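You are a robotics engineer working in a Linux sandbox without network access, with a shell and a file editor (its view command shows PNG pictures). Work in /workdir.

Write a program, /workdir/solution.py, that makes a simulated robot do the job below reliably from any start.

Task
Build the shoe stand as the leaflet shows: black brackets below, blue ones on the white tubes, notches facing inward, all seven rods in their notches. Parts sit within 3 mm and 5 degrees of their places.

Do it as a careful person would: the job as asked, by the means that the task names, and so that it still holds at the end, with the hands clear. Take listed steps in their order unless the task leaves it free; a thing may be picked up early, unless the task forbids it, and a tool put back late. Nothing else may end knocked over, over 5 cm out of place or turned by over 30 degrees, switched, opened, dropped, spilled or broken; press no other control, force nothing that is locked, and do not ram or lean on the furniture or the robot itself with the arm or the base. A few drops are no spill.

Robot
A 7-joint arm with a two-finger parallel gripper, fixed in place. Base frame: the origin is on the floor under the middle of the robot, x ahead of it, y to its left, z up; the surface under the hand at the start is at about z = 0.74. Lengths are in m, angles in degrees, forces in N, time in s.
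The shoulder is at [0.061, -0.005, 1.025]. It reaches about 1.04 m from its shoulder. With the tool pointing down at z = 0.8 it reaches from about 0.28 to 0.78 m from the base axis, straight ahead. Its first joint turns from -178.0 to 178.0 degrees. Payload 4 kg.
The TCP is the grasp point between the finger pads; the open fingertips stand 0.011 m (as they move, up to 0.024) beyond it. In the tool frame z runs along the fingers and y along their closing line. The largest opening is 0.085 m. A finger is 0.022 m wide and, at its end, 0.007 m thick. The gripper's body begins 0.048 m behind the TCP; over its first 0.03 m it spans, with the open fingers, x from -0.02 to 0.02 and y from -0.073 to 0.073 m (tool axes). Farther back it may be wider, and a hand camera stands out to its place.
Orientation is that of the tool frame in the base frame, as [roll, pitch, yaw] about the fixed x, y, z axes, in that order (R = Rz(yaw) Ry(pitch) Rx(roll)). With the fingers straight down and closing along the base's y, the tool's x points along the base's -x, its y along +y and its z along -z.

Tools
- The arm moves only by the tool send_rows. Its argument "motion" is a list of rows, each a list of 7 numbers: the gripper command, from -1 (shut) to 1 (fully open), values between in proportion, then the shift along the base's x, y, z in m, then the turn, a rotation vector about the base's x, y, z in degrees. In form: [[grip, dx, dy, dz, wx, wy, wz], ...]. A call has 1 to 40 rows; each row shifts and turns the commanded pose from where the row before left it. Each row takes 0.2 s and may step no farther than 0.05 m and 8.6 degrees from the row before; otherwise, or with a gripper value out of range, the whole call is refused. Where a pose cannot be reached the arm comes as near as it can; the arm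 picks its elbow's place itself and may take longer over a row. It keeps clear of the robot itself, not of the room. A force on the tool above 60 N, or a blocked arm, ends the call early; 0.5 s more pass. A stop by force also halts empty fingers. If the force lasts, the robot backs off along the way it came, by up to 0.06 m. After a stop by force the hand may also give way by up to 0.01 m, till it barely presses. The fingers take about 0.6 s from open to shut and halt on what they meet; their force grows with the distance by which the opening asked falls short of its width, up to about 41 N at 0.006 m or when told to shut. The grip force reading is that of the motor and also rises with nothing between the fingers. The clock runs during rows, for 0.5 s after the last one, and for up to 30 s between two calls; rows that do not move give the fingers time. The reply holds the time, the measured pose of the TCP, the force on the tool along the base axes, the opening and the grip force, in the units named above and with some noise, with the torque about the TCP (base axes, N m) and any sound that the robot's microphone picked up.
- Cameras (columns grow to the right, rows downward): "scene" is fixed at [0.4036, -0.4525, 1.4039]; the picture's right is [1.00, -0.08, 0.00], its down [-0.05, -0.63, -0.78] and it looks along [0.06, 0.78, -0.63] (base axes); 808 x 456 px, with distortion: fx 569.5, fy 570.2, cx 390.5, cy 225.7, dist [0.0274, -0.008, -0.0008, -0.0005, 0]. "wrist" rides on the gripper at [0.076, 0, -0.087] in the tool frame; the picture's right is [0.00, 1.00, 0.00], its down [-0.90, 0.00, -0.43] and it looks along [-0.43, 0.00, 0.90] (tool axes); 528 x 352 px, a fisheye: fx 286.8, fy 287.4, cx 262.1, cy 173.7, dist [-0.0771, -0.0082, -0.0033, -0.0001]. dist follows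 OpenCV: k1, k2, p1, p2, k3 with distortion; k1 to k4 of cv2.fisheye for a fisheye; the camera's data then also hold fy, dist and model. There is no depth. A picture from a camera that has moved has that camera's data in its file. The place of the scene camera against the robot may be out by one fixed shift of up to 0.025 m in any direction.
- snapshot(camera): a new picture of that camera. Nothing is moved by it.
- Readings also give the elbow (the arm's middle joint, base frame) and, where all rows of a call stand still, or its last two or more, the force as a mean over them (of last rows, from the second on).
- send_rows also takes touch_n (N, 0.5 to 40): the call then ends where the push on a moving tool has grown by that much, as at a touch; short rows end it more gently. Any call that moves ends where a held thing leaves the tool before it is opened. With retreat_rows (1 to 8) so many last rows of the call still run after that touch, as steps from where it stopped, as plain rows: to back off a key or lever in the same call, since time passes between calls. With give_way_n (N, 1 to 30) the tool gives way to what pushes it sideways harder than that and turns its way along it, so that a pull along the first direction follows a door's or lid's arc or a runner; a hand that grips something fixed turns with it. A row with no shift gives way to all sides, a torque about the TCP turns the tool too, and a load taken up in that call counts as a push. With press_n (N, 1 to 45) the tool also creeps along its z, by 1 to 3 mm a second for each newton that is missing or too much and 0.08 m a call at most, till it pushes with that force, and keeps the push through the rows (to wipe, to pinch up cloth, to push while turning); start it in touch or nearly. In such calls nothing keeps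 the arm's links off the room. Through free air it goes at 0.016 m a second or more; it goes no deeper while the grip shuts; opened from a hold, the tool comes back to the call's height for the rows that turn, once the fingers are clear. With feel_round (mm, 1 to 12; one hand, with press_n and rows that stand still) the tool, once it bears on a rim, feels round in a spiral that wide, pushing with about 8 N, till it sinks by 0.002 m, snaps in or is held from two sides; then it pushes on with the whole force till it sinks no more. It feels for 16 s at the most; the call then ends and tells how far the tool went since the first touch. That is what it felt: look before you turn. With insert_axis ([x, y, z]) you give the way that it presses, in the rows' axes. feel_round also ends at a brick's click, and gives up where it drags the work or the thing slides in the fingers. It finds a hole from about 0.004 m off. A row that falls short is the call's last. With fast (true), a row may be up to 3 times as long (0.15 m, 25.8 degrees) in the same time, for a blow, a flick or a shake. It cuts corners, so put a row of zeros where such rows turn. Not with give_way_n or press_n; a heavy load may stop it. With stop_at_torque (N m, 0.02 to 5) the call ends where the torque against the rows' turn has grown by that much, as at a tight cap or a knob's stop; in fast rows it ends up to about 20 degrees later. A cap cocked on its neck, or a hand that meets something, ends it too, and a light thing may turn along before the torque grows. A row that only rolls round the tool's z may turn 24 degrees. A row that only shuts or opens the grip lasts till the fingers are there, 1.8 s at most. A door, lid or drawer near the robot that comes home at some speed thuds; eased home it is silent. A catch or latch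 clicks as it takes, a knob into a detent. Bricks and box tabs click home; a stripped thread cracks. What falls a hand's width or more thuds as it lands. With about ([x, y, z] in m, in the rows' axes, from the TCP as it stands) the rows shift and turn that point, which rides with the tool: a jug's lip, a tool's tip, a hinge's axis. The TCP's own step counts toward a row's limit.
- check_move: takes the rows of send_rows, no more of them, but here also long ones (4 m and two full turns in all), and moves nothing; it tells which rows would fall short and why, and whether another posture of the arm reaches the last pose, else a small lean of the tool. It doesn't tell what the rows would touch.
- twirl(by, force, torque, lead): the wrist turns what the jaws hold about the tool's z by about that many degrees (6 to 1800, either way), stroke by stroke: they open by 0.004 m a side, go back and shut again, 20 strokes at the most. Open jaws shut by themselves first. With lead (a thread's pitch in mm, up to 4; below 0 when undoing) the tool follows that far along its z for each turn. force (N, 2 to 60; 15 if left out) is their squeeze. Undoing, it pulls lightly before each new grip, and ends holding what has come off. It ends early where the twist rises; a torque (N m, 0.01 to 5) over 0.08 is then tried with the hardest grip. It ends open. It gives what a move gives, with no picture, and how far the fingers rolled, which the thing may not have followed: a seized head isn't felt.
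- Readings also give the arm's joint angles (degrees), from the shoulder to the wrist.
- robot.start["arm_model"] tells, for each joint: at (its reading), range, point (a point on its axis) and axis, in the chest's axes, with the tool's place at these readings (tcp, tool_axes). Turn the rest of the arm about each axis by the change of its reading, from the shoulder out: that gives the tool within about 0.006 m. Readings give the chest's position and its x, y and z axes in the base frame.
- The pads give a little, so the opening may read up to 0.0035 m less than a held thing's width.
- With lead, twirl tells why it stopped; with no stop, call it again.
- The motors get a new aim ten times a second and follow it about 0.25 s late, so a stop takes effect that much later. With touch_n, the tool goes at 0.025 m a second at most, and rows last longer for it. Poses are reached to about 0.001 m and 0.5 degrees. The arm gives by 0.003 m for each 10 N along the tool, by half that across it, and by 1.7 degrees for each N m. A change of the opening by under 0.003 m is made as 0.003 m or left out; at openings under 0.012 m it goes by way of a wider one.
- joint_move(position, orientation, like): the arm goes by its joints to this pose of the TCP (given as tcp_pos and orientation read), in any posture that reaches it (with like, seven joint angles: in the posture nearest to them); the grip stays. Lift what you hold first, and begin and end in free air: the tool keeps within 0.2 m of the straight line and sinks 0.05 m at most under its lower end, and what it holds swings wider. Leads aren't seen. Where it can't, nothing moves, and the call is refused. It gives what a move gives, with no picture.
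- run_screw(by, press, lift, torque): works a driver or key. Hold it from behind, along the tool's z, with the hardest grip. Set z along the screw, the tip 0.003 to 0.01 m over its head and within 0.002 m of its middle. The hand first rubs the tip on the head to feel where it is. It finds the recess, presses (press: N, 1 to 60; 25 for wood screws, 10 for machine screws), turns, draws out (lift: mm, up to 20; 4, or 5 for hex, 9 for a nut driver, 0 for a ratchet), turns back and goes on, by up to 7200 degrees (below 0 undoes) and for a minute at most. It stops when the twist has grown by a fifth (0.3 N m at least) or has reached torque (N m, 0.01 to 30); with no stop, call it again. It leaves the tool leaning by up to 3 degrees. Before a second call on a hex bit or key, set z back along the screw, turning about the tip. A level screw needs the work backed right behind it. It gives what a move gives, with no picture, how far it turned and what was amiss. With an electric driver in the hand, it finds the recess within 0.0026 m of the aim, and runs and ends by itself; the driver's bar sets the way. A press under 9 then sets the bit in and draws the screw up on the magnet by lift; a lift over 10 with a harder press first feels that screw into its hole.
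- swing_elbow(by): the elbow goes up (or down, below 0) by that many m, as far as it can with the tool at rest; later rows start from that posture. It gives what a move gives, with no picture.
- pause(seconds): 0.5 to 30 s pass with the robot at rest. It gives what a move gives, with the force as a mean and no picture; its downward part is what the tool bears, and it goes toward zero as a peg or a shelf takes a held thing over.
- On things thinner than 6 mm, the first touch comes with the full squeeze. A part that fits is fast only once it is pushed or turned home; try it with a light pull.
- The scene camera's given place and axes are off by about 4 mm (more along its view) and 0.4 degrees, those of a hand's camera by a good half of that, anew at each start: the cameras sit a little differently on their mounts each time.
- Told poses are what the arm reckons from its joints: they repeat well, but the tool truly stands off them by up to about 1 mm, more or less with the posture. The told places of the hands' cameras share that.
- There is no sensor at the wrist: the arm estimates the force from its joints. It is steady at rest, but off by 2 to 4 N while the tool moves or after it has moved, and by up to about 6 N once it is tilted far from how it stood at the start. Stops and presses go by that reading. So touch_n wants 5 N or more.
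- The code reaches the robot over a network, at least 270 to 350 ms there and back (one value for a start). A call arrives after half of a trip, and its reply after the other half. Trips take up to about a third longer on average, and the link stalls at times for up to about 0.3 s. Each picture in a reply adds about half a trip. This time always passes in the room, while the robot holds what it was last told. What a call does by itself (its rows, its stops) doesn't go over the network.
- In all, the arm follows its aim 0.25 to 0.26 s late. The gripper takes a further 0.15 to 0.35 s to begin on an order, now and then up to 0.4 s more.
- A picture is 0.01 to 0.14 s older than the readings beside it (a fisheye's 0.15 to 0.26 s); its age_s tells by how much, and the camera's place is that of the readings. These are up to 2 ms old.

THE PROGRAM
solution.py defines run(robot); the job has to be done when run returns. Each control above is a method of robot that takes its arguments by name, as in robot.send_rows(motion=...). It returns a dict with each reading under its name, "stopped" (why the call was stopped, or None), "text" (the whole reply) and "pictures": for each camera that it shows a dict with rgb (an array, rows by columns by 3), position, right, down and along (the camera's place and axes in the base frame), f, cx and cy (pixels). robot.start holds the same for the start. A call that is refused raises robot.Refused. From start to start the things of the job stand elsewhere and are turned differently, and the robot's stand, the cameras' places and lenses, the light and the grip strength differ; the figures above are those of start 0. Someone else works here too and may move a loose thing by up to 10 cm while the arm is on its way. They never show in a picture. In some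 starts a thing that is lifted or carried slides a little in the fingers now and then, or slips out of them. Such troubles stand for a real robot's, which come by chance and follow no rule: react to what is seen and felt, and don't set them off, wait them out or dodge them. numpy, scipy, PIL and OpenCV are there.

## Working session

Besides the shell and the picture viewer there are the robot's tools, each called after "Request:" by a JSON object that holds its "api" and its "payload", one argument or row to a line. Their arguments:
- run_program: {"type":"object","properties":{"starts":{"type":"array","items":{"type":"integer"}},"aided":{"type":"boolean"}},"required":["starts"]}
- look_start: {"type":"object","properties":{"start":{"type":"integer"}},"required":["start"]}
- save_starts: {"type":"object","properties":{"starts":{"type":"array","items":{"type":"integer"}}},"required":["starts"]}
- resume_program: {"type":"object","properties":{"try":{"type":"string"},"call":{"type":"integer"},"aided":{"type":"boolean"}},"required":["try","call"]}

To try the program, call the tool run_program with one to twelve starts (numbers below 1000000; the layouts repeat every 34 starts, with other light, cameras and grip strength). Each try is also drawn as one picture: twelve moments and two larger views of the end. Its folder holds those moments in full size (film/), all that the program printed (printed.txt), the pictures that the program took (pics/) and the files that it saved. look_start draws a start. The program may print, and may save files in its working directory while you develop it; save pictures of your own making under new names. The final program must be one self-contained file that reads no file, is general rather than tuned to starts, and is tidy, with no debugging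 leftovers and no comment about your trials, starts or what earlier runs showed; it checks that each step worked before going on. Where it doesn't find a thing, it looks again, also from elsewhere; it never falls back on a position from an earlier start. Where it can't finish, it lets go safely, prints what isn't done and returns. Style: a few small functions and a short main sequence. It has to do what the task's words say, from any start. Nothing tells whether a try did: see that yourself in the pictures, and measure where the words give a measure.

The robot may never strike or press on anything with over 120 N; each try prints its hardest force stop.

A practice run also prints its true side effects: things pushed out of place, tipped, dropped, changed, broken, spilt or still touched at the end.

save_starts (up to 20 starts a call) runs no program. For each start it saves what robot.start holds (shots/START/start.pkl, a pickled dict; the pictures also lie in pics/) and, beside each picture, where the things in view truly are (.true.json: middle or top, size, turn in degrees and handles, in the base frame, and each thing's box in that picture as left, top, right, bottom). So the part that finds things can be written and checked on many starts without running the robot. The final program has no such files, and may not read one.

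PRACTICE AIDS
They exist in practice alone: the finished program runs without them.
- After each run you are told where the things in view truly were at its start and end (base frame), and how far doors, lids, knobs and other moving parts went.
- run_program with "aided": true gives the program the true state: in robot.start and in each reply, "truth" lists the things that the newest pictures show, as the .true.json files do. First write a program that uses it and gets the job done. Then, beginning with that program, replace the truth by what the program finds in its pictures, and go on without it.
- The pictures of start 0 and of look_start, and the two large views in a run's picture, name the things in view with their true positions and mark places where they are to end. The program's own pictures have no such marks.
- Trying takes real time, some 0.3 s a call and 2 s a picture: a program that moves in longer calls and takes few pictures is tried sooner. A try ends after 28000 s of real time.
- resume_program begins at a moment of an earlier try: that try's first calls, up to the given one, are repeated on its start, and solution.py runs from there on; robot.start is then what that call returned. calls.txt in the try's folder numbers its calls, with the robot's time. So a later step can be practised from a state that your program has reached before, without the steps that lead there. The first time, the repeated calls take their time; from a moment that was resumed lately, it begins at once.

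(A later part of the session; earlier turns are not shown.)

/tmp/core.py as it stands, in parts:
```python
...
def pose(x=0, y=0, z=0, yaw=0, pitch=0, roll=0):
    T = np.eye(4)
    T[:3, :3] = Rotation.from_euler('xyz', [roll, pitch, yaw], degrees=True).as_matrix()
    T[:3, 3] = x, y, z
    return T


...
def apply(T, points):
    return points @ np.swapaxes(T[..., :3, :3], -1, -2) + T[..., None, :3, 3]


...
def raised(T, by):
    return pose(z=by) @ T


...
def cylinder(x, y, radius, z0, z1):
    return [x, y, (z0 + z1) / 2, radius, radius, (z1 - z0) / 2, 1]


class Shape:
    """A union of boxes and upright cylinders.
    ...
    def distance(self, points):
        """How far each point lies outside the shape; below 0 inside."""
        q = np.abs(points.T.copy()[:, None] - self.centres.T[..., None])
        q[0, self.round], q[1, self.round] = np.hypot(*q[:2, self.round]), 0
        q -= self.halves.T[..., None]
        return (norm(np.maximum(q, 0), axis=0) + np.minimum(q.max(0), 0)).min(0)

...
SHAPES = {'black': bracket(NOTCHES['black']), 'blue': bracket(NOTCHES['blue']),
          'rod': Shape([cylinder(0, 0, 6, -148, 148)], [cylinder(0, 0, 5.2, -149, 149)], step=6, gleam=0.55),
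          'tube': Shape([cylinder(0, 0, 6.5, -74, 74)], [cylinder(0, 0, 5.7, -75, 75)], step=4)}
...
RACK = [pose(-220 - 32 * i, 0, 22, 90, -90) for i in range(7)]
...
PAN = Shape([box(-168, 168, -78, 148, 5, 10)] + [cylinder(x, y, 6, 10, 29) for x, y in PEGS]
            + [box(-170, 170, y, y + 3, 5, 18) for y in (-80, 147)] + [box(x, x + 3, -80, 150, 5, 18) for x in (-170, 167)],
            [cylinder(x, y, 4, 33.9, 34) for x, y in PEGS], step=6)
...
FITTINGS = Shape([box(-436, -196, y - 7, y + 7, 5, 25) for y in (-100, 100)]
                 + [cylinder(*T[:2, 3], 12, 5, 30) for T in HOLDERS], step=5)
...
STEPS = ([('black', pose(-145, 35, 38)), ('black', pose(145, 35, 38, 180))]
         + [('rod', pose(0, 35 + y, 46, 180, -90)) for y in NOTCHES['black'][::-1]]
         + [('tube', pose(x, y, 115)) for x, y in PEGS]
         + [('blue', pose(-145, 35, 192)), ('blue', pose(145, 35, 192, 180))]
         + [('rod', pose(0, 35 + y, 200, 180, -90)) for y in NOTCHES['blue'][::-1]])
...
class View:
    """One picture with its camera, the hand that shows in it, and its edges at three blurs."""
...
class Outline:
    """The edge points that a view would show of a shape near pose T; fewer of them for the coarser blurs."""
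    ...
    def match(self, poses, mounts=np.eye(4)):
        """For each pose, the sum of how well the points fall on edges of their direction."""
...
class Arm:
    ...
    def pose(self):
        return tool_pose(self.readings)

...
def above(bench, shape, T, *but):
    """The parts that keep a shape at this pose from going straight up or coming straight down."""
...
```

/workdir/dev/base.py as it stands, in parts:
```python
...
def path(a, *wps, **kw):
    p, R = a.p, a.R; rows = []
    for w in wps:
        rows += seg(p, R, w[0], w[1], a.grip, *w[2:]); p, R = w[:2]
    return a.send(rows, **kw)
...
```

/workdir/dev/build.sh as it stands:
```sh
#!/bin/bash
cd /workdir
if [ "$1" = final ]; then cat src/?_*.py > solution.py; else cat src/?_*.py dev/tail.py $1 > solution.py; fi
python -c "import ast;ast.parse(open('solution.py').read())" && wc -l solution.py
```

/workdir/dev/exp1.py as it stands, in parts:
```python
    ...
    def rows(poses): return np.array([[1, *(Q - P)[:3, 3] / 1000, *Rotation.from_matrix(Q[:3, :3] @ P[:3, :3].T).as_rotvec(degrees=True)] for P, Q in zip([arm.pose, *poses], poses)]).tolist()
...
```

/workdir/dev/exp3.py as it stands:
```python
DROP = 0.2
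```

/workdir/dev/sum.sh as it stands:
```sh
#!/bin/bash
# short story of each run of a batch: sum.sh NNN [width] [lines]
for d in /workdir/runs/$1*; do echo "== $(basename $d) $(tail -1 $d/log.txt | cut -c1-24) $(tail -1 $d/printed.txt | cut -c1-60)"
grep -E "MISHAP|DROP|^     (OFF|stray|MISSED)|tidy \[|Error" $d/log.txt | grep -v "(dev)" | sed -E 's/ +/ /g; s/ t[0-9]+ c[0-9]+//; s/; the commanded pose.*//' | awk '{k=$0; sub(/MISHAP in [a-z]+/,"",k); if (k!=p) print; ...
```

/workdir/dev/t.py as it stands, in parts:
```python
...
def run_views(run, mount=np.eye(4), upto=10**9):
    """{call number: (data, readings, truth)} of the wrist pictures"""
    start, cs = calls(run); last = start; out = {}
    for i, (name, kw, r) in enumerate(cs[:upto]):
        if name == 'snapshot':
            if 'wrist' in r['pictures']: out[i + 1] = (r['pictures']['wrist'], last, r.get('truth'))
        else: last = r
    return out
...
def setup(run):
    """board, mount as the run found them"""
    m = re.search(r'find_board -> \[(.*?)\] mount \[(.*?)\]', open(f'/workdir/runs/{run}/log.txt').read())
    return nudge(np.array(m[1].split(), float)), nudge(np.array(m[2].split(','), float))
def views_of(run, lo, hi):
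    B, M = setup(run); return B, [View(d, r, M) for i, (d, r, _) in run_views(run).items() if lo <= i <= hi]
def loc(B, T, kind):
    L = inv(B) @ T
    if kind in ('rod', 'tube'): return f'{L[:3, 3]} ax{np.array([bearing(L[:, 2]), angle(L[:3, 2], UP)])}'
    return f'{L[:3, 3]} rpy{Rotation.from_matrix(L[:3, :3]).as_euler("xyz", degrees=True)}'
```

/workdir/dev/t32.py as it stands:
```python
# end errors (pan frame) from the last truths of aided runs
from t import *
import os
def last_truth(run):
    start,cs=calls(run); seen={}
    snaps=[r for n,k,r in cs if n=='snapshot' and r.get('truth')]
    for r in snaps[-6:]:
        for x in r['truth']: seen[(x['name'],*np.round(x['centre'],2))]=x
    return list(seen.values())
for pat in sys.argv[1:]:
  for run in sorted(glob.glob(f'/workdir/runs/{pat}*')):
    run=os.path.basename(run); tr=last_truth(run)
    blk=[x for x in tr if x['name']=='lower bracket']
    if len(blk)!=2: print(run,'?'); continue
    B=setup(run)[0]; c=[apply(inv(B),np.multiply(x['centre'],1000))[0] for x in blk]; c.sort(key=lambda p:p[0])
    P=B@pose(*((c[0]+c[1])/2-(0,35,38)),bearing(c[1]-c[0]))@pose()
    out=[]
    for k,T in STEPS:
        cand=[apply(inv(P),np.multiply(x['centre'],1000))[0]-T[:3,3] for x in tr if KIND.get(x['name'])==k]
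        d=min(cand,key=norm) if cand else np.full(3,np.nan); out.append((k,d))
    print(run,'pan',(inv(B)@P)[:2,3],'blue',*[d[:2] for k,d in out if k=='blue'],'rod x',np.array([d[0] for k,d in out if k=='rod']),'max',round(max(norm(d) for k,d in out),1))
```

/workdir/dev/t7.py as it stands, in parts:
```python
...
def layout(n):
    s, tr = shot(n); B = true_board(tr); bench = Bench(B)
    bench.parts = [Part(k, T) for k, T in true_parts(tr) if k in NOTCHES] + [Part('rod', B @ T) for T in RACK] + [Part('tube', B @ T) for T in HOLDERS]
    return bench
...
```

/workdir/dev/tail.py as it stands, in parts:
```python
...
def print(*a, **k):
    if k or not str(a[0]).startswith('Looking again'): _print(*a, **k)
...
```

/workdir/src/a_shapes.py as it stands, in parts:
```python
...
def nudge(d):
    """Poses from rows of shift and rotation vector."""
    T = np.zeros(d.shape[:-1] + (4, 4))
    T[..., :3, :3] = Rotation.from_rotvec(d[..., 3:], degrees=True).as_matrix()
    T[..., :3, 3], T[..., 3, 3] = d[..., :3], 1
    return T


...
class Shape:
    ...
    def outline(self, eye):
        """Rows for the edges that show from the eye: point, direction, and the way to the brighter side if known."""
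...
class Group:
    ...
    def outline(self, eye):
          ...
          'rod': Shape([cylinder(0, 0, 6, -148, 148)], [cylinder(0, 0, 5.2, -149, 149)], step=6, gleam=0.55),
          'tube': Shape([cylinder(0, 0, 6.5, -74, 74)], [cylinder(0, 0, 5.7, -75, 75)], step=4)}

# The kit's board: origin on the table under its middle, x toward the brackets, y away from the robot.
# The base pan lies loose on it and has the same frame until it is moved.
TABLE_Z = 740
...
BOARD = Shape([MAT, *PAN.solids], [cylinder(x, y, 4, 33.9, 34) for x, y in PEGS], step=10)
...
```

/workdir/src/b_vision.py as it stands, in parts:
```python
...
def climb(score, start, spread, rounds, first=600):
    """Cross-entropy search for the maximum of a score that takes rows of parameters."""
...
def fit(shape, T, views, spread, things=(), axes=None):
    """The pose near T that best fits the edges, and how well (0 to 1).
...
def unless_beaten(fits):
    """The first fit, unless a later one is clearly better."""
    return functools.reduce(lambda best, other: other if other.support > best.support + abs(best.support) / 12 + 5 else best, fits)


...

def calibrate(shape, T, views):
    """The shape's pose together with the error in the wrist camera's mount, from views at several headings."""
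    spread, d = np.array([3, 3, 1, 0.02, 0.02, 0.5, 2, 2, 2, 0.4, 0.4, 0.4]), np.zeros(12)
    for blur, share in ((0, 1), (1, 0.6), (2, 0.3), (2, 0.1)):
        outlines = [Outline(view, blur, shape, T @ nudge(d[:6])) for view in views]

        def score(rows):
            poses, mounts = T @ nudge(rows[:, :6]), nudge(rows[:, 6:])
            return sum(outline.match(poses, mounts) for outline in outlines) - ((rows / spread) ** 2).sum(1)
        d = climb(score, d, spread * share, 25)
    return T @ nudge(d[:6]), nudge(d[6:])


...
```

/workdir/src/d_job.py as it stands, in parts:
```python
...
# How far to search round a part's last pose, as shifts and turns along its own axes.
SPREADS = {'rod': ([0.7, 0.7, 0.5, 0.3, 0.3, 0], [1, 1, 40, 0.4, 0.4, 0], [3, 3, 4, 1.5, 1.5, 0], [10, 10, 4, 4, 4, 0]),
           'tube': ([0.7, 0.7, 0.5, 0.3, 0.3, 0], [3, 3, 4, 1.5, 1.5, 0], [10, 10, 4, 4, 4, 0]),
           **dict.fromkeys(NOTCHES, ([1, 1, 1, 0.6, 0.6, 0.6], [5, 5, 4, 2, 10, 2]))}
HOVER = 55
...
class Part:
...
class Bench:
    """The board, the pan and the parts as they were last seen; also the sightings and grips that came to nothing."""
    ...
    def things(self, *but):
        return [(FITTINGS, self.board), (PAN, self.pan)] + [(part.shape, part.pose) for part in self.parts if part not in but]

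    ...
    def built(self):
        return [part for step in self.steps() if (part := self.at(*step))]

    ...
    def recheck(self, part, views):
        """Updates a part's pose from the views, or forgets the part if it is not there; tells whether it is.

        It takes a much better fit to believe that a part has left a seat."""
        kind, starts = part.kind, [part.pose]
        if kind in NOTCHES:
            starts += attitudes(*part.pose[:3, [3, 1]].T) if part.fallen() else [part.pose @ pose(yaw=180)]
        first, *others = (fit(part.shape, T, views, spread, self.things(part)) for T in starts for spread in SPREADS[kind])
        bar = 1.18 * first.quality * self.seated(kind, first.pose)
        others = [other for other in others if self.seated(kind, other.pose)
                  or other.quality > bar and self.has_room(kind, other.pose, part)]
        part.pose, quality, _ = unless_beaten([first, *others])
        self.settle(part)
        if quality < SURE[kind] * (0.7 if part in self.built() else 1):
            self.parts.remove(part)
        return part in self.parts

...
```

View /workdir/v/a.png

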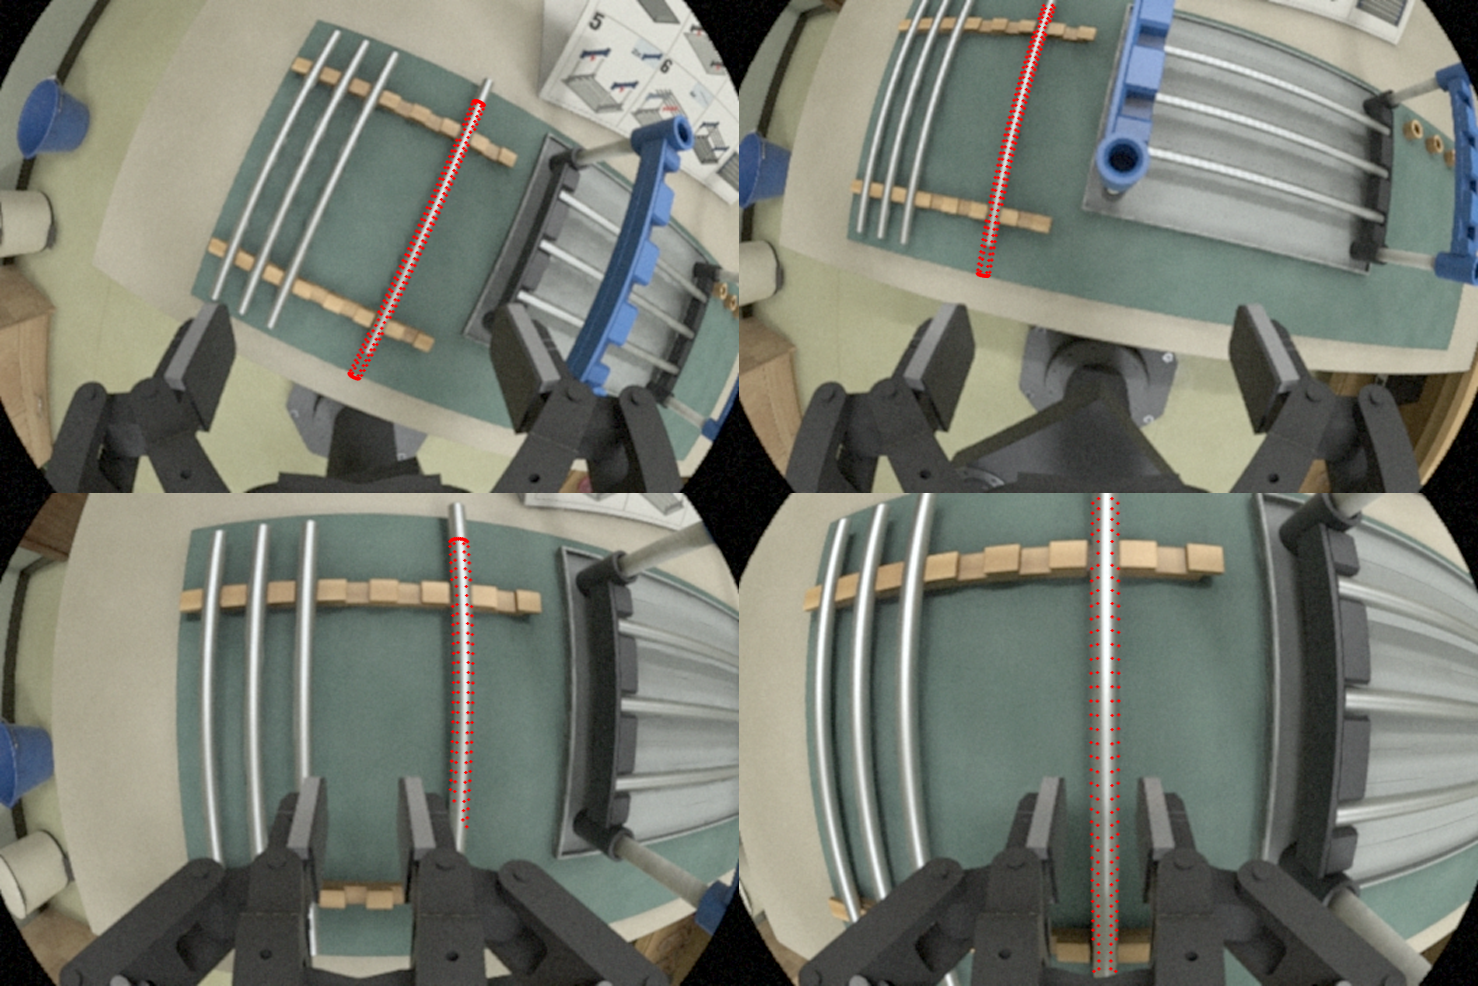

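```bash
cd /workdir/dev && cat > t35.py <<'EOF'
from t import *
import os
from multiprocessing import Pool
def scan(T,views,things,blur,step,margin):
    def support(by):
        moved=T@pose(z=by)
        return sum(o.match(moved[None])[0]-0.12*o.count for o in (Outline(v,blur,SHAPES['rod'],moved,things) for v in views))
    return {by:support(by) for by in range(-60,61,step)}
def one(run):
    B,M=setup(run); log=open(f'/workdir/runs/{run}/log.txt').read(); V=run_views(run); out=[]
    n0=int(re.search(r'\[(\d+) [^]]*\] survey ->',log)[1]); s0=int(re.search(r'\[(\d+) [^]]*\] survey \n',log)[1])
    sets=[('survey',k,[i for i in V if s0<i<=n0][:6],[j for j in range(7) if j!=k]) for k in (0,3,6)]
    for m in re.finditer(r'\[(\d+) [^]]*\] pick rod \[ *(-\d+)\. +(\S+) +22\. \]',log):
        k=(-220-int(m[2]))//32
        if abs(float(m[3]))<2 and k in (0,2,3,6): sets.append(('pick',k,[i for i in V if i<=int(m[1])][-2:],range(k+1,7)))
    for name,k,ids,others in sets:
        views=[View(V[i][0],V[i][1],M) for i in ids]; things=[(FITTINGS,B),(PAN,B)]+[(SHAPES['rod'],B@RACK[j]) for j in others]
        out.append((run,name,k,[scan(B@RACK[k],views,things,blur,2,0) for blur in (1,2)]))
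    return out
runs=[os.path.basename(r) for p in ('013','016','018') for r in sorted(glob.glob(f'/workdir/runs/{p}*'))]
with Pool(6) as p: res=sum(p.map(one,runs),[])
pickle.dump(res,open('/tmp/t35.pkl','wb'))
for name in ('survey','pick'):
    for b in (0,1):
        S=[r[3][b] for r in res if r[1]==name]
        best=np.array([max(s,key=s.get) for s in S]); lead=np.array([max(s[0],s[2],s[-2])-max(v for k,v in s.items() if abs(k)>4) for s in S])
        near=np.array([max(s[2],s[-2])-s[0] for s in S])
        print(name,'blur',b+1,len(S),'best',dict(zip(*[x.tolist() for x in np.unique(best,return_counts=True)])),'lead pct',np.percentile(lead,[0,5,25,50]),'near',np.percentile(near,[50,95,100]))
EOF
time python t35.py
```

```text
survey blur 1 66 best {0: 65, 10: 1} lead pct [-0.4  1.6  6.4 10.1] near [-3.2 -0.8 -0.2]
survey blur 2 66 best {0: 66} lead pct [ 4.8  8.8 14.1 17.8] near [-14.6  -7.   -4.1]
pick blur 1 73 best {-6: 56, -4: 16, 14: 1} lead pct [-5.8 -4.9 -4.  -3.1] near [1.4 3.6 4.2]
pick blur 2 73 best {-6: 65, -4: 6, 0: 1, 12: 1} lead pct [-6.9 -6.  -4.8 -3.7] near [-4.2 -0.3  2.5]
real	1m0.804s
user	1m54.298s
sys	0m3.522s
```

```bash
cd /workdir/dev && python - <<'EOF'
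s=open('t35.py').read()
s=s.replace("def scan(T,views,things,blur,step,margin):","BARE=Shape([cylinder(0,0,6,-149,149)],step=2,gleam=0.55); BARE.edges=BARE.edges[:0]\ndef scan(T,views,things,base,step,margin):")
s=s.replace("0.12*o.count for o in (Outline(v,blur,SHAPES['rod']","base*o.count for o in (Outline(v,2,BARE").replace("for blur in (1,2)","for blur in (0.12,0.25)")
s=s.replace("max(s[0],s[2],s[-2])-max(v for k,v in s.items() if abs(k)>4)","s[0]-max(s.values())").replace("near=np.array([max(s[2],s[-2])-s[0] for s in S])","near=np.array([s[0]-max(s[10],s[-10]) for s in S]); print('drop at +10,-10',np.percentile([s[0]-s[10] for s in S],[0,50]),np.percentile([s[0]-s[-10] for s in S],[0,50]))")
open('t36.py','w').write(s)
EOF
python t36.py
```

```text
drop at +10,-10 [14.6 24. ] [18.1 29.9]
survey blur 1 66 best {-2: 1, 0: 65} lead pct [-0.5  0.   0.   0. ] near [24.  34.2 35.2]
drop at +10,-10 [14.6 26.6] [18.1 27.4]
survey blur 2 66 best {0: 66} lead pct [0. 0. 0. 0.] near [26.1 36.7 38.2]
drop at +10,-10 [1.4 8.1] [3.4 4.3]
pick blur 1 73 best {-2: 5, 0: 67, 2: 1} lead pct [-0.3 -0.2  0.   0. ] near [4.3 4.6 4.8]
drop at +10,-10 [1.7 5.1] [0.8 6.9]
pick blur 2 73 best {0: 63, 2: 10} lead pct [-0.3 -0.1  0.   0. ] near [5.1 6.7 7. ]
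```

```bash
cd /workdir && python - <<'EOF'
p='src/a_shapes.py'; s=open(p).read()
s=s.replace('''[cylinder(0, 0, 5.7, -75, 75)], step=4)}
''','''[cylinder(0, 0, 5.7, -75, 75)], step=4)}
ROD_SIDES = Shape([cylinder(0, 0, 6, -149, 149)], step=2, gleam=0.55)
ROD_SIDES.edges = ROD_SIDES.edges[:0]
''')
open(p,'w').write(s)
p='src/b_vision.py'; s=open(p).read()
s=s.replace('''def calibrate(shape, T, views):''','''def slide_rod(T, views, things):
    """A rod's pose moved along its line to where its sides show best; any edge across it could pass for an end."""
    def support(by):
        moved = T @ pose(z=by)
        outlines = [Outline(view, 2, ROD_SIDES, moved, things) for view in views]
        return sum(outline.match(moved[None])[0] - 0.2 * outline.count for outline in outlines) - bool(by) - abs(by) / 20
    return T @ pose(z=max(range(-60, 61, 2), key=support))


def calibrate(shape, T, views):''')
open(p,'w').write(s)
p='src/d_job.py'; s=open(p).read()
s=s.replace('''SPREADS = {'rod': ([0.7, 0.7, 0.5, 0.3, 0.3, 0], [1, 1, 40, 0.4, 0.4, 0], [3, 3, 4, 1.5, 1.5, 0], [10, 10, 4, 4, 4, 0]),
           'tube': ([0.7, 0.7, 0.5, 0.3, 0.3, 0], [3, 3, 4, 1.5, 1.5, 0], [10, 10, 4, 4, 4, 0]),
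''','''SPREADS = {**dict.fromkeys(('rod', 'tube'), ([0.7, 0.7, 0.5, 0.3, 0.3, 0], [3, 3, 4, 1.5, 1.5, 0], [10, 10, 4, 4, 4, 0])),
''')
s=s.replace('''        kind, starts = part.kind, [part.pose]
''','''        kind, starts, things = part.kind, [part.pose], self.things(part)
''').replace("fit(part.shape, T, views, spread, self.things(part)) for T in starts","fit(part.shape, T, views, spread, things) for T in starts")
s=s.replace('''        part.pose, quality, _ = unless_beaten([first, *others])
''','''        part.pose, quality, _ = unless_beaten([first, *others])
        if kind == 'rod' and part not in self.built():
            part.pose, quality, _ = fit(part.shape, slide_rod(part.pose, views, things), views, SPREADS[kind][0], things)
''')
open(p,'w').write(s)
EOF
cd dev; cat > t37.py <<'EOF'
from t import *
import os
from multiprocessing import Pool
B,views=views_of('020_start37',275,294)
for vs in (views[:6],views[6:]):
    bench=Bench(B); bench.parts=[Part('rod',B@T) for T in RACK[4:]]+[Part('rod',B@pose(-251.2,-11,22.5,90,-90))]
    t=time.time(); print(bench.recheck(bench.parts[-1],vs), loc(B,bench.parts[-1].pose,'rod'), time.time()-t)
def cal(shape,T,views,spread):
    d=np.zeros(12)
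    for blur, share in ((0, 1), (1, 0.6), (2, 0.3), (2, 0.1)):
        outlines = [Outline(view, blur, shape, T @ nudge(d[:6])) for view in views]
        def score(rows):
            poses, mounts = T @ nudge(rows[:, :6]), nudge(rows[:, 6:])
            return sum(outline.match(poses, mounts) for outline in outlines) - ((rows / spread) ** 2).sum(1)
        d = climb(score, d, spread * share, 25)
    return f'z {d[2]:.1f} mount {d[6:9]} s {score(d[None])[0]+((d / spread) ** 2).sum():.0f}'
def one(run):
    B,M=setup(run); n0=int(re.search(r'\[(\d+) [^]]*\] find_board ->',open(f'/workdir/runs/{run}/log.txt').read())[1])
    vs=[View(d,r) for i,(d,r,_) in run_views(run,upto=n0).items()][-6:]; B[2,3]=740
    return run+' | '+' | '.join(cal(BOARD,B,vs,np.array([3,3,a,0.02,0.02,0.5,2,2,b,0.4,0.4,0.4])) for a,b in ((1,2),(1,4),(0.3,4)))
with Pool(6) as p: print(*p.map(one,['020_start58','013_start16','015_start18','016_start15','018_start46','013_start9']),sep='\n')
EOF
python t37.py
```

```text
True [-252.    17.4   22. ] ax[-90.  90.] 1.0190212726593018
True [-252.    17.4   22. ] ax[-90.  90.] 0.37297511100769043
020_start58 | z -1.3 mount [-0.6 -0.  -6.3] s 1308 | z -0.4 mount [-0.6 -0.1 -7.2] s 1301 | z -0.0 mount [-0.6 -0.  -7.6] s 1296
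013_start16 | z 0.3 mount [-0.6  0.5  0.5] s 1326 | z 0.3 mount [-0.6  0.4  0.5] s 1326 | z -0.0 mount [-0.6  0.5  0.8] s 1329
015_start18 | z -0.8 mount [ 0.7  0.2 -2.7] s 1351 | z -0.5 mount [ 0.7  0.2 -3. ] s 1351 | z 0.0 mount [ 0.7  0.2 -3.5] s 1349
016_start15 | z 0.2 mount [-0.3  2.2  1.7] s 1361 | z -0.2 mount [-0.3  2.1  2. ] s 1365 | z 0.1 mount [-0.4  2.1  1.7] s 1361
018_start46 | z 0.2 mount [2.  1.2 0.3] s 1218 | z 0.1 mount [1.9 1.3 0.4] s 1223 | z -0.0 mount [1.8 1.3 0.4] s 1226
013_start9 | z 0.6 mount [1.5 0.8 2.6] s 1370 | z 0.3 mount [1.5 0.8 2.9] s 1370 | z 0.1 mount [1.4 0.8 3.2] s 1372
```

```bash
cd /workdir && sed -i 's/np.array(\[3, 3, 1, 0.02, 0.02, 0.5, 2, 2, 2, 0.4, 0.4, 0.4\])/np.array([3, 3, 0.5, 0.02, 0.02, 0.5, 2, 2, 4, 0.4, 0.4, 0.4])/' src/b_vision.py && grep -c "2, 2, 4, 0.4" src/b_vision.py; dev/build.sh dev/exp3.py
```

```text
1
1224 solution.py
```

Request:
{"api": "run_program", "payload": {
  "starts": [58,93,94,69,71,80],
  "aided": true
}}

```text
start 58: the program ran to its end; ended at 739 s after 389 calls; force stops 0; side effects: none; picture: runs/021_start58/film.png
truly, at the start (base frame, m): lower bracket middle [0.395, -0.303, 0.774], turned -90.0 degrees; lower bracket middle [0.395, -0.359, 0.774], turned 90.0 degrees; shelf rod middle [0.44, 0.145, 0.762], turned 0.0 degrees; shelf rod middle [0.44, 0.177, 0.762], turned 0.0 degrees; shelf rod middle [0.44, 0.209, 0.762], turned 0.0 degrees; upright tube middle [0.565, -0.303, 0.821], turned -90.0 degrees; upright tube middle [0.565, -0.359, 0.821], turned -90.0 degrees; upright tube middle [0.565, -0.415, 0.821], turned -90.0 degrees; upright tube middle [0.565, -0.471, 0.821], turned -90.0 degrees; upper bracket middle [0.395, -0.415, 0.774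], turned -90.0 degrees; upper bracket middle [0.395, -0.471, 0.774], turned 90.0 degrees; shelf rod middle [0.44, 0.241, 0.762], turned 0.0 degrees; shelf rod middle [0.44, 0.273, 0.762], turned 0.0 degrees; shelf rod middle [0.44, 0.305, 0.762], turned 0.0 degrees; shelf rod middle [0.44, 0.337, 0.762], turned 0.0 degrees; shoe stand kit board middle [0.44, -0.075, 0.755], turned -90.0 degrees
truly, at the end (base frame, m): lower bracket middle [0.475, 0.07, 0.778], turned -90.0 degrees; lower bracket middle [0.475, -0.22, 0.778], turned 90.0 degrees; shelf rod middle [0.527, -0.075, 0.786], turned -90.0 degrees; shelf rod middle [0.475, -0.075, 0.786], turned -90.0 degrees; shelf rod middle [0.423, -0.076, 0.786], turned -90.0 degrees; upright tube middle [0.565, 0.07, 0.855], turned -60.0 degrees; upright tube middle [0.385, 0.07, 0.855], turned -60.0 degrees; upright tube middle [0.385, -0.22, 0.855], turned -90.0 degrees; upright tube middle [0.565, -0.22, 0.855], turned -89.0 degrees; upper bracket middle [0.475, 0.07, 0.932], turned -90.0 degrees; upper bracket middle [0.475, -0.22, 0.932], turned 90.0 degrees; shelf rod middle [0.535, -0.075, 0.94], turned -90.0 degrees; shelf rod middle [0.495, -0.076, 0.94], turned -90.0 degrees; shelf rod middle [0.455, -0.076, 0.94], turned -90.0 degrees; shelf rod middle [0.415, -0.075, 0.94], turned -90.0 degrees
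The shoe stand is built.

start 93: the program ran to its end; ended at 834 s after 436 calls; force stops 0; side effects: none; picture: runs/021_start93/film.png
truly, at the start (base frame, m): lower bracket middle [0.395, -0.153, 0.774], turned -90.0 degrees; lower bracket middle [0.395, -0.209, 0.774], turned 90.0 degrees; shelf rod middle [0.44, 0.295, 0.762], turned 0.0 degrees; shelf rod middle [0.44, 0.327, 0.762], turned 0.0 degrees; shelf rod middle [0.44, 0.359, 0.762], turned 0.0 degrees; upright tube middle [0.565, -0.153, 0.821], turned -90.0 degrees; upright tube middle [0.565, -0.209, 0.821], turned -90.0 degrees; upright tube middle [0.565, -0.265, 0.821], turned -90.0 degrees; upright tube middle [0.565, -0.321, 0.821], turned -90.0 degrees; upper bracket middle [0.395, -0.265, 0.774], turned -90.0 degrees; upper bracket middle [0.415, -0.364, 0.771], turned -61.0 degrees; shelf rod middle [0.44, 0.391, 0.762], turned 0.0 degrees; shelf rod middle [0.44, 0.423, 0.762], turned 0.0 degrees; shelf rod middle [0.44, 0.455, 0.762], turned 0.0 degrees; shelf rod middle [0.44, 0.487, 0.762], turned 0.0 degrees
truly, at the end (base frame, m): lower bracket middle [0.475, 0.22, 0.778], turned -90.0 degrees; lower bracket middle [0.474, -0.07, 0.778], turned 90.0 degrees; shelf rod middle [0.526, 0.076, 0.786], turned 90.0 degrees; shelf rod middle [0.474, 0.076, 0.786], turned 90.0 degrees; shelf rod middle [0.423, 0.075, 0.786], turned 90.0 degrees; upright tube middle [0.564, 0.22, 0.855], turned -30.0 degrees; upright tube middle [0.385, 0.221, 0.855], turned -30.0 degrees; upright tube middle [0.384, -0.071, 0.855], turned -59.0 degrees; upright tube middle [0.564, -0.07, 0.855], turned -60.0 degrees; upper bracket middle [0.474, -0.072, 0.932], turned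 91.0 degrees; upper bracket middle [0.474, 0.221, 0.932], turned -90.0 degrees; shelf rod middle [0.535, 0.076, 0.94], turned 90.0 degrees; shelf rod middle [0.494, 0.076, 0.94], turned 90.0 degrees; shelf rod middle [0.455, 0.072, 0.94], turned 90.0 degrees; shelf rod middle [0.415, 0.076, 0.94], turned 90.0 degrees
The shoe stand is built.

start 94: the program ran to its end; ended at 1159 s after 586 calls; force stops 0; side effects: none; picture: runs/021_start94/film.png
truly, at the start (base frame, m): lower bracket middle [0.395, -0.153, 0.774], turned -90.0 degrees; lower bracket middle [0.367, -0.223, 0.774], turned 91.0 degrees; shelf rod middle [0.44, 0.295, 0.762], turned 0.0 degrees; shelf rod middle [0.44, 0.327, 0.762], turned 0.0 degrees; shelf rod middle [0.44, 0.359, 0.762], turned 0.0 degrees; upright tube middle [0.565, -0.153, 0.821], turned -90.0 degrees; upright tube middle [0.565, -0.209, 0.821], turned -90.0 degrees; upright tube middle [0.565, -0.265, 0.821], turned -90.0 degrees; upright tube middle [0.565, -0.321, 0.821], turned -90.0 degrees; upper bracket middle [0.395, -0.265, 0.774], turned -90.0 degrees; upper bracket middle [0.35, -0.347, 0.771], turned 84.0 degrees; shelf rod middle [0.44, 0.391, 0.762], turned 0.0 degrees; shelf rod middle [0.44, 0.423, 0.762], turned 0.0 degrees; shelf rod middle [0.44, 0.455, 0.762], turned 0.0 degrees; shelf rod middle [0.44, 0.487, 0.762], turned 0.0 degrees; shoe stand kit board middle [0.44, 0.075, 0.755], turned -90.0 degrees
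truly, at the end (base frame, m): lower bracket middle [0.475, 0.22, 0.778], turned -90.0 degrees; lower bracket middle [0.475, -0.07, 0.778], turned 90.0 degrees; shelf rod middle [0.528, 0.075, 0.786], turned 90.0 degrees; shelf rod middle [0.476, 0.076, 0.786], turned 90.0 degrees; shelf rod middle [0.423, 0.076, 0.786], turned 90.0 degrees; upright tube middle [0.565, 0.22, 0.855], turned -30.0 degrees; upright tube middle [0.385, 0.22, 0.855], turned -27.0 degrees; upright tube middle [0.385, -0.07, 0.855], turned -54.0 degrees; upright tube middle [0.565, -0.07, 0.855], turned -59.0 degrees; upper bracket middle [0.475, 0.22, 0.932], turned -90.0 degrees; upper bracket middle [0.475, -0.07, 0.932], turned 90.0 degrees; shelf rod middle [0.536, 0.076, 0.94], turned 90.0 degrees; shelf rod middle [0.495, 0.074, 0.94], turned 90.0 degrees; shelf rod middle [0.455, 0.075, 0.94], turned 90.0 degrees; shelf rod middle [0.416, 0.076, 0.94], turned 90.0 degrees
The shoe stand is built.

start 69: the program ran to its end; ended at 758 s after 402 calls; force stops 0; side effects: none; picture: runs/021_start69/film.png
truly, at the start (base frame, m): lower bracket middle [0.395, -0.203, 0.774], turned -90.0 degrees; lower bracket middle [0.395, -0.259, 0.774], turned 90.0 degrees; shelf rod middle [0.44, 0.245, 0.762], turned 0.0 degrees; shelf rod middle [0.44, 0.277, 0.762], turned 0.0 degrees; shelf rod middle [0.44, 0.309, 0.762], turned 0.0 degrees; upright tube middle [0.565, -0.203, 0.821], turned -90.0 degrees; upright tube middle [0.565, -0.259, 0.821], turned -90.0 degrees; upright tube middle [0.565, -0.315, 0.821], turned -90.0 degrees; upright tube middle [0.565, -0.371, 0.821], turned -90.0 degrees; upper bracket middle [0.395, -0.315, 0.774], turned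 -90.0 degrees; upper bracket middle [0.376, -0.418, 0.774], turned 82.0 degrees; shelf rod middle [0.44, 0.341, 0.762], turned 0.0 degrees; shelf rod middle [0.44, 0.373, 0.762], turned 0.0 degrees; shelf rod middle [0.44, 0.405, 0.762], turned 0.0 degrees; shelf rod middle [0.44, 0.437, 0.762], turned 0.0 degrees; base pan middle [0.475, 0.025, 0.76], turned -90.0 degrees
truly, at the end (base frame, m): lower bracket middle [0.475, 0.17, 0.778], turned -90.0 degrees; lower bracket middle [0.475, -0.119, 0.778], turned 90.0 degrees; shelf rod middle [0.527, 0.026, 0.786], turned 90.0 degrees; shelf rod middle [0.474, 0.026, 0.786], turned 90.0 degrees; shelf rod middle [0.423, 0.026, 0.786], turned 90.0 degrees; upright tube middle [0.564, 0.171, 0.855], turned -29.0 degrees; upright tube middle [0.385, 0.17, 0.855], turned -29.0 degrees; upright tube middle [0.385, -0.12, 0.855], turned -80.0 degrees; upright tube middle [0.565, -0.119, 0.855], turned -60.0 degrees; upper bracket middle [0.475, 0.17, 0.932], turned -90.0 degrees; upper bracket middle [0.475, -0.119, 0.932], turned 90.0 degrees; shelf rod middle [0.535, 0.026, 0.94], turned 90.0 degrees; shelf rod middle [0.495, 0.026, 0.94], turned 90.0 degrees; shelf rod middle [0.455, 0.026, 0.94], turned 90.0 degrees; shelf rod middle [0.416, 0.026, 0.94], turned 90.0 degrees
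The shoe stand is built.

start 71: the program ran to its end; ended at 1051 s after 540 calls; force stops 0; side effects: none; picture: runs/021_start71/film.png
truly, at the start (base frame, m): lower bracket middle [0.564, 0.136, 0.774], turned -45.0 degrees; lower bracket middle [0.604, 0.096, 0.774], turned 135.0 degrees; shelf rod middle [0.279, 0.484, 0.762], turned 45.0 degrees; shelf rod middle [0.257, 0.507, 0.762], turned 45.0 degrees; shelf rod middle [0.234, 0.53, 0.762], turned 45.0 degrees; upright tube middle [0.684, 0.256, 0.821], turned -45.0 degrees; upright tube middle [0.724, 0.216, 0.821], turned -45.0 degrees; upright tube middle [0.764, 0.177, 0.821], turned -45.0 degrees; upright tube middle [0.803, 0.137, 0.821], turned -45.0 degrees; upper bracket middle [0.643, 0.057, 0.774], turned -45.0 degrees; upper bracket middle [0.791, 0.075, 0.774], turned -43.0 degrees; shelf rod middle [0.211, 0.552, 0.762], turned 45.0 degrees; shelf rod middle [0.189, 0.575, 0.762], turned 45.0 degrees; shelf rod middle [0.166, 0.598, 0.762], turned 45.0 degrees; shelf rod middle [0.144, 0.62, 0.762], turned 45.0 degrees
truly, at the end (base frame, m): lower bracket middle [0.357, 0.456, 0.778], turned -45.0 degrees; lower bracket middle [0.562, 0.251, 0.778], turned 135.0 degrees; shelf rod middle [0.211, 0.553, 0.762], turned 45.0 degrees; shelf rod middle [0.46, 0.353, 0.786], turned -45.0 degrees; shelf rod middle [0.278, 0.484, 0.762], turned 45.0 degrees; upright tube middle [0.724, 0.216, 0.821], turned -44.0 degrees; upright tube middle [0.293, 0.393, 0.855], turned -15.0 degrees; upright tube middle [0.499, 0.187, 0.855], turned -14.0 degrees; upright tube middle [0.684, 0.255, 0.821], turned -14.0 degrees; upper bracket middle [0.289, 0.297, 0.774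], turned 45.0 degrees; upper bracket middle [0.63, 0.056, 0.774], turned 90.0 degrees; shelf rod middle [0.257, 0.508, 0.762], turned 45.0 degrees; shelf rod middle [0.488, 0.378, 0.777], turned -31.0 degrees; shelf rod middle [0.166, 0.598, 0.762], turned 45.0 degrees; shelf rod middle [0.144, 0.62, 0.762], turned 45.0 degrees
Not done: rod, rod, tube, tube, blue, blue, rod, rod, rod, rod

start 80: the program ran to its end; ended at 898 s after 470 calls; force stops 0; side effects: none; picture: runs/021_start80/film.png
truly, at the start (base frame, m): lower bracket middle [0.402, 0.209, 0.774], turned -39.0 degrees; lower bracket middle [0.462, 0.167, 0.774], turned 135.0 degrees; shelf rod middle [0.138, 0.555, 0.762], turned 45.0 degrees; shelf rod middle [0.115, 0.578, 0.762], turned 45.0 degrees; shelf rod middle [0.093, 0.6, 0.762], turned 45.0 degrees; upright tube middle [0.543, 0.327, 0.821], turned -45.0 degrees; upright tube middle [0.583, 0.287, 0.821], turned -45.0 degrees; upright tube middle [0.622, 0.247, 0.821], turned -45.0 degrees; upright tube middle [0.662, 0.208, 0.821], turned -45.0 degrees; upper bracket middle [0.502, 0.127, 0.774], turned -45.0 degrees; upper bracket middle [0.638, 0.075, 0.752], turned -45.0 degrees; shelf rod middle [0.07, 0.623, 0.762], turned 45.0 degrees; shelf rod middle [0.047, 0.646, 0.762], turned 45.0 degrees; shelf rod middle [0.025, 0.668, 0.762], turned 45.0 degrees; shelf rod middle [0.002, 0.691, 0.762], turned 45.0 degrees; base pan middle [0.318, 0.424, 0.76], turned -45.0 degrees
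truly, at the end (base frame, m): lower bracket middle [0.215, 0.527, 0.778], turned -45.0 degrees; lower bracket middle [0.42, 0.322, 0.778], turned 135.0 degrees; shelf rod middle [0.354, 0.461, 0.786], turned 135.0 degrees; shelf rod middle [0.317, 0.425, 0.786], turned 135.0 degrees; shelf rod middle [0.28, 0.389, 0.786], turned 135.0 degrees; upright tube middle [0.278, 0.591, 0.855], turned -15.0 degrees; upright tube middle [0.151, 0.463, 0.855], turned 15.0 degrees; upright tube middle [0.357, 0.258, 0.855], turned -45.0 degrees; upright tube middle [0.484, 0.385, 0.855], turned -45.0 degrees; upper bracket middle [0.421, 0.321, 0.932], turned 135.0 degrees; upper bracket middle [0.215, 0.527, 0.932], turned -45.0 degrees; shelf rod middle [0.36, 0.468, 0.94], turned 135.0 degrees; shelf rod middle [0.332, 0.439, 0.94], turned 135.0 degrees; shelf rod middle [0.304, 0.411, 0.94], turned 135.0 degrees; shelf rod middle [0.275, 0.382, 0.94], turned 135.0 degrees
The shoe stand is built.
```

```bash
cd /workdir; cp solution.py dev/good_021.py; dev/sum.sh 021_start71 140 22; grep -c DROP runs/021*/log.txt | tr '\n' ' '; cd dev; python t32.py 021_start9
```

```text
== 021_start71 [538 t1050 c163] END Not done: rod, rod, tube, tube, blue, blue, rod, rod, rod, r
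[272] DROP at [ 1.1 55.4 291.7] rpy[-179.6 -20.1 -0.1]
 stray rod [ 2.3 72.3 38.8] ax[-166.3 82.5] true [ 3. 72.8 37. ] yaw 14 tilt 164
[288] tidy ['rod']
[308] tidy ['rod']
[328] tidy ['rod']
[348] tidy ['rod']
[359] DROP at [-255. 36.6 261.2] rpy[179.8 -13. 75. ]
 stray rod [ 2.7 72.8 39.8] ax[-166.2 82.3] true [ 3. 72.8 37. ] yaw 14 tilt 172
 stray rod [-211.9 -5.5 31.6] ax[-110.1 88.1] true [-212. -4.9 30. ] yaw 70 tilt 62
[375] tidy ['rod', 'rod']
[394] tidy ['rod']
[414] tidy ['rod']
[433] tidy ['rod']
[453] tidy ['rod']
[453] MISHAP in tidy the rod cannot be taken
 stray rod [ 3. 72.8 39. ] ax[-166.2 82.3] true [ 3. 72.8 37. ] yaw 14 tilt 172
[467] tidy ['rod']
[467] MISHAP in tidy the rod cannot be taken
 stray rod [ 2.7 72.5 39.1] ax[-166.1 82.2] true [ 3. 72.8 37. ] yaw 14 tilt 172
[481] tidy ['rod']
[481] MISHAP in tidy the rod cannot be taken
 stray rod [ 2.8 72.8 38.8] ax[-166.1 82.2] true [ 3. 72.8 37. ] yaw 14 tilt 172
runs/021_start58/log.txt:2 runs/021_start69/log.txt:2 runs/021_start71/log.txt:2 runs/021_start80/log.txt:3 runs/021_start93/log.txt:2 runs/021_start94/log.txt:4 021_start93 pan [0.  0.4] blue [-1.1 -1. ] [1.9 0. ] rod x [-1.3 -1.1  0.1 -1.3 -1.2  2.9 -0.9] max 3.0
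021_start94 pan [-0.6  0.7] blue [-0.  0.] [0. 0.] rod x [-0. -1. -1. -1.  1. -0. -1.] max 1.4
```

```bash
cd /workdir/dev && cat > t38.py <<'EOF'
from t7 import *
import warnings; warnings.simplefilter("ignore")
bench=layout(3); B=bench.board
bench.parts=[Part(k,B@T) for i,(k,T) in enumerate(STEPS) if i in (0,1,3,6,7)]
st=Part('rod',B@pose(2.8,72.8,38.8,-166.1,82.2)); bench.parts.append(st)
print('ends',apply(inv(B)@st.pose,np.array([[0,0,149],[0,0,-149.]])))
for p in bench.parts:
    print(p.kind,(inv(B)@p.pose)[:3,3],'above:',[(o.kind,(inv(B)@o.pose)[:3,3].round().tolist()) for o in above(bench,p.shape,p.pose,p)])
def overlap(shape,T,other,h):
    between = inv(other.pose) @ raised(T, h)
    return -min(0, other.shape.distance(apply(between, shape.skin)).min(), shape.distance(apply(inv(between), other.shape.skin)).min())
for o in bench.parts[:3]: print(o.kind,[round(overlap(st.shape,st.pose,o,h),1) for h in range(0,64,8)])
print([round(overlap(bench.parts[2].shape,bench.parts[2].pose,st,h),1) for h in range(0,64,8)])
EOF
python t38.py; ls ../runs/021_start71/pics | tail -14 | tr '\n' ' '
```

```text
ends [[-140.5   37.3   59. ]
 [ 146.1  108.3   18.6]]
black [-145.   35.   38.] above: [('rod', [-0.0, 35.0, 46.0]), ('tube', [-145.0, -55.0, 115.0]), ('rod', [3.0, 73.0, 39.0])]
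black [145.  35.  38.] above: [('rod', [-0.0, 35.0, 46.0]), ('tube', [145.0, -55.0, 115.0])]
rod [-0. 35. 46.] above: [('rod', [3.0, 73.0, 39.0])]
tube [-145.  -55.  115.] above: []
tube [145. -55. 115.] above: []
rod [ 2.8 72.8 38.8] above: [('black', [145.0, 35.0, 38.0])]
black [0, 0, 0, 0, 0, 0, 0, 0]
black [np.float64(0.5), np.float64(4.8), np.float64(5.3), np.float64(6.1), np.float64(6.5), np.float64(1.2), np.float64(0.3), 0]
rod [0, 0, 0, 0, 0, 0, 0, 0]
[0, np.float64(5.5), np.float64(4.6), np.float64(0.5), 0, 0, 0, 0]
579_wrist.json 579_wrist.png 584_wrist.json 584_wrist.png 586_wrist.json 586_wrist.png 588_wrist.json 588_wrist.png 590_wrist.json 590_wrist.png 592_wrist.json 592_wrist.png 594_wrist.json 594_wrist.png 
```

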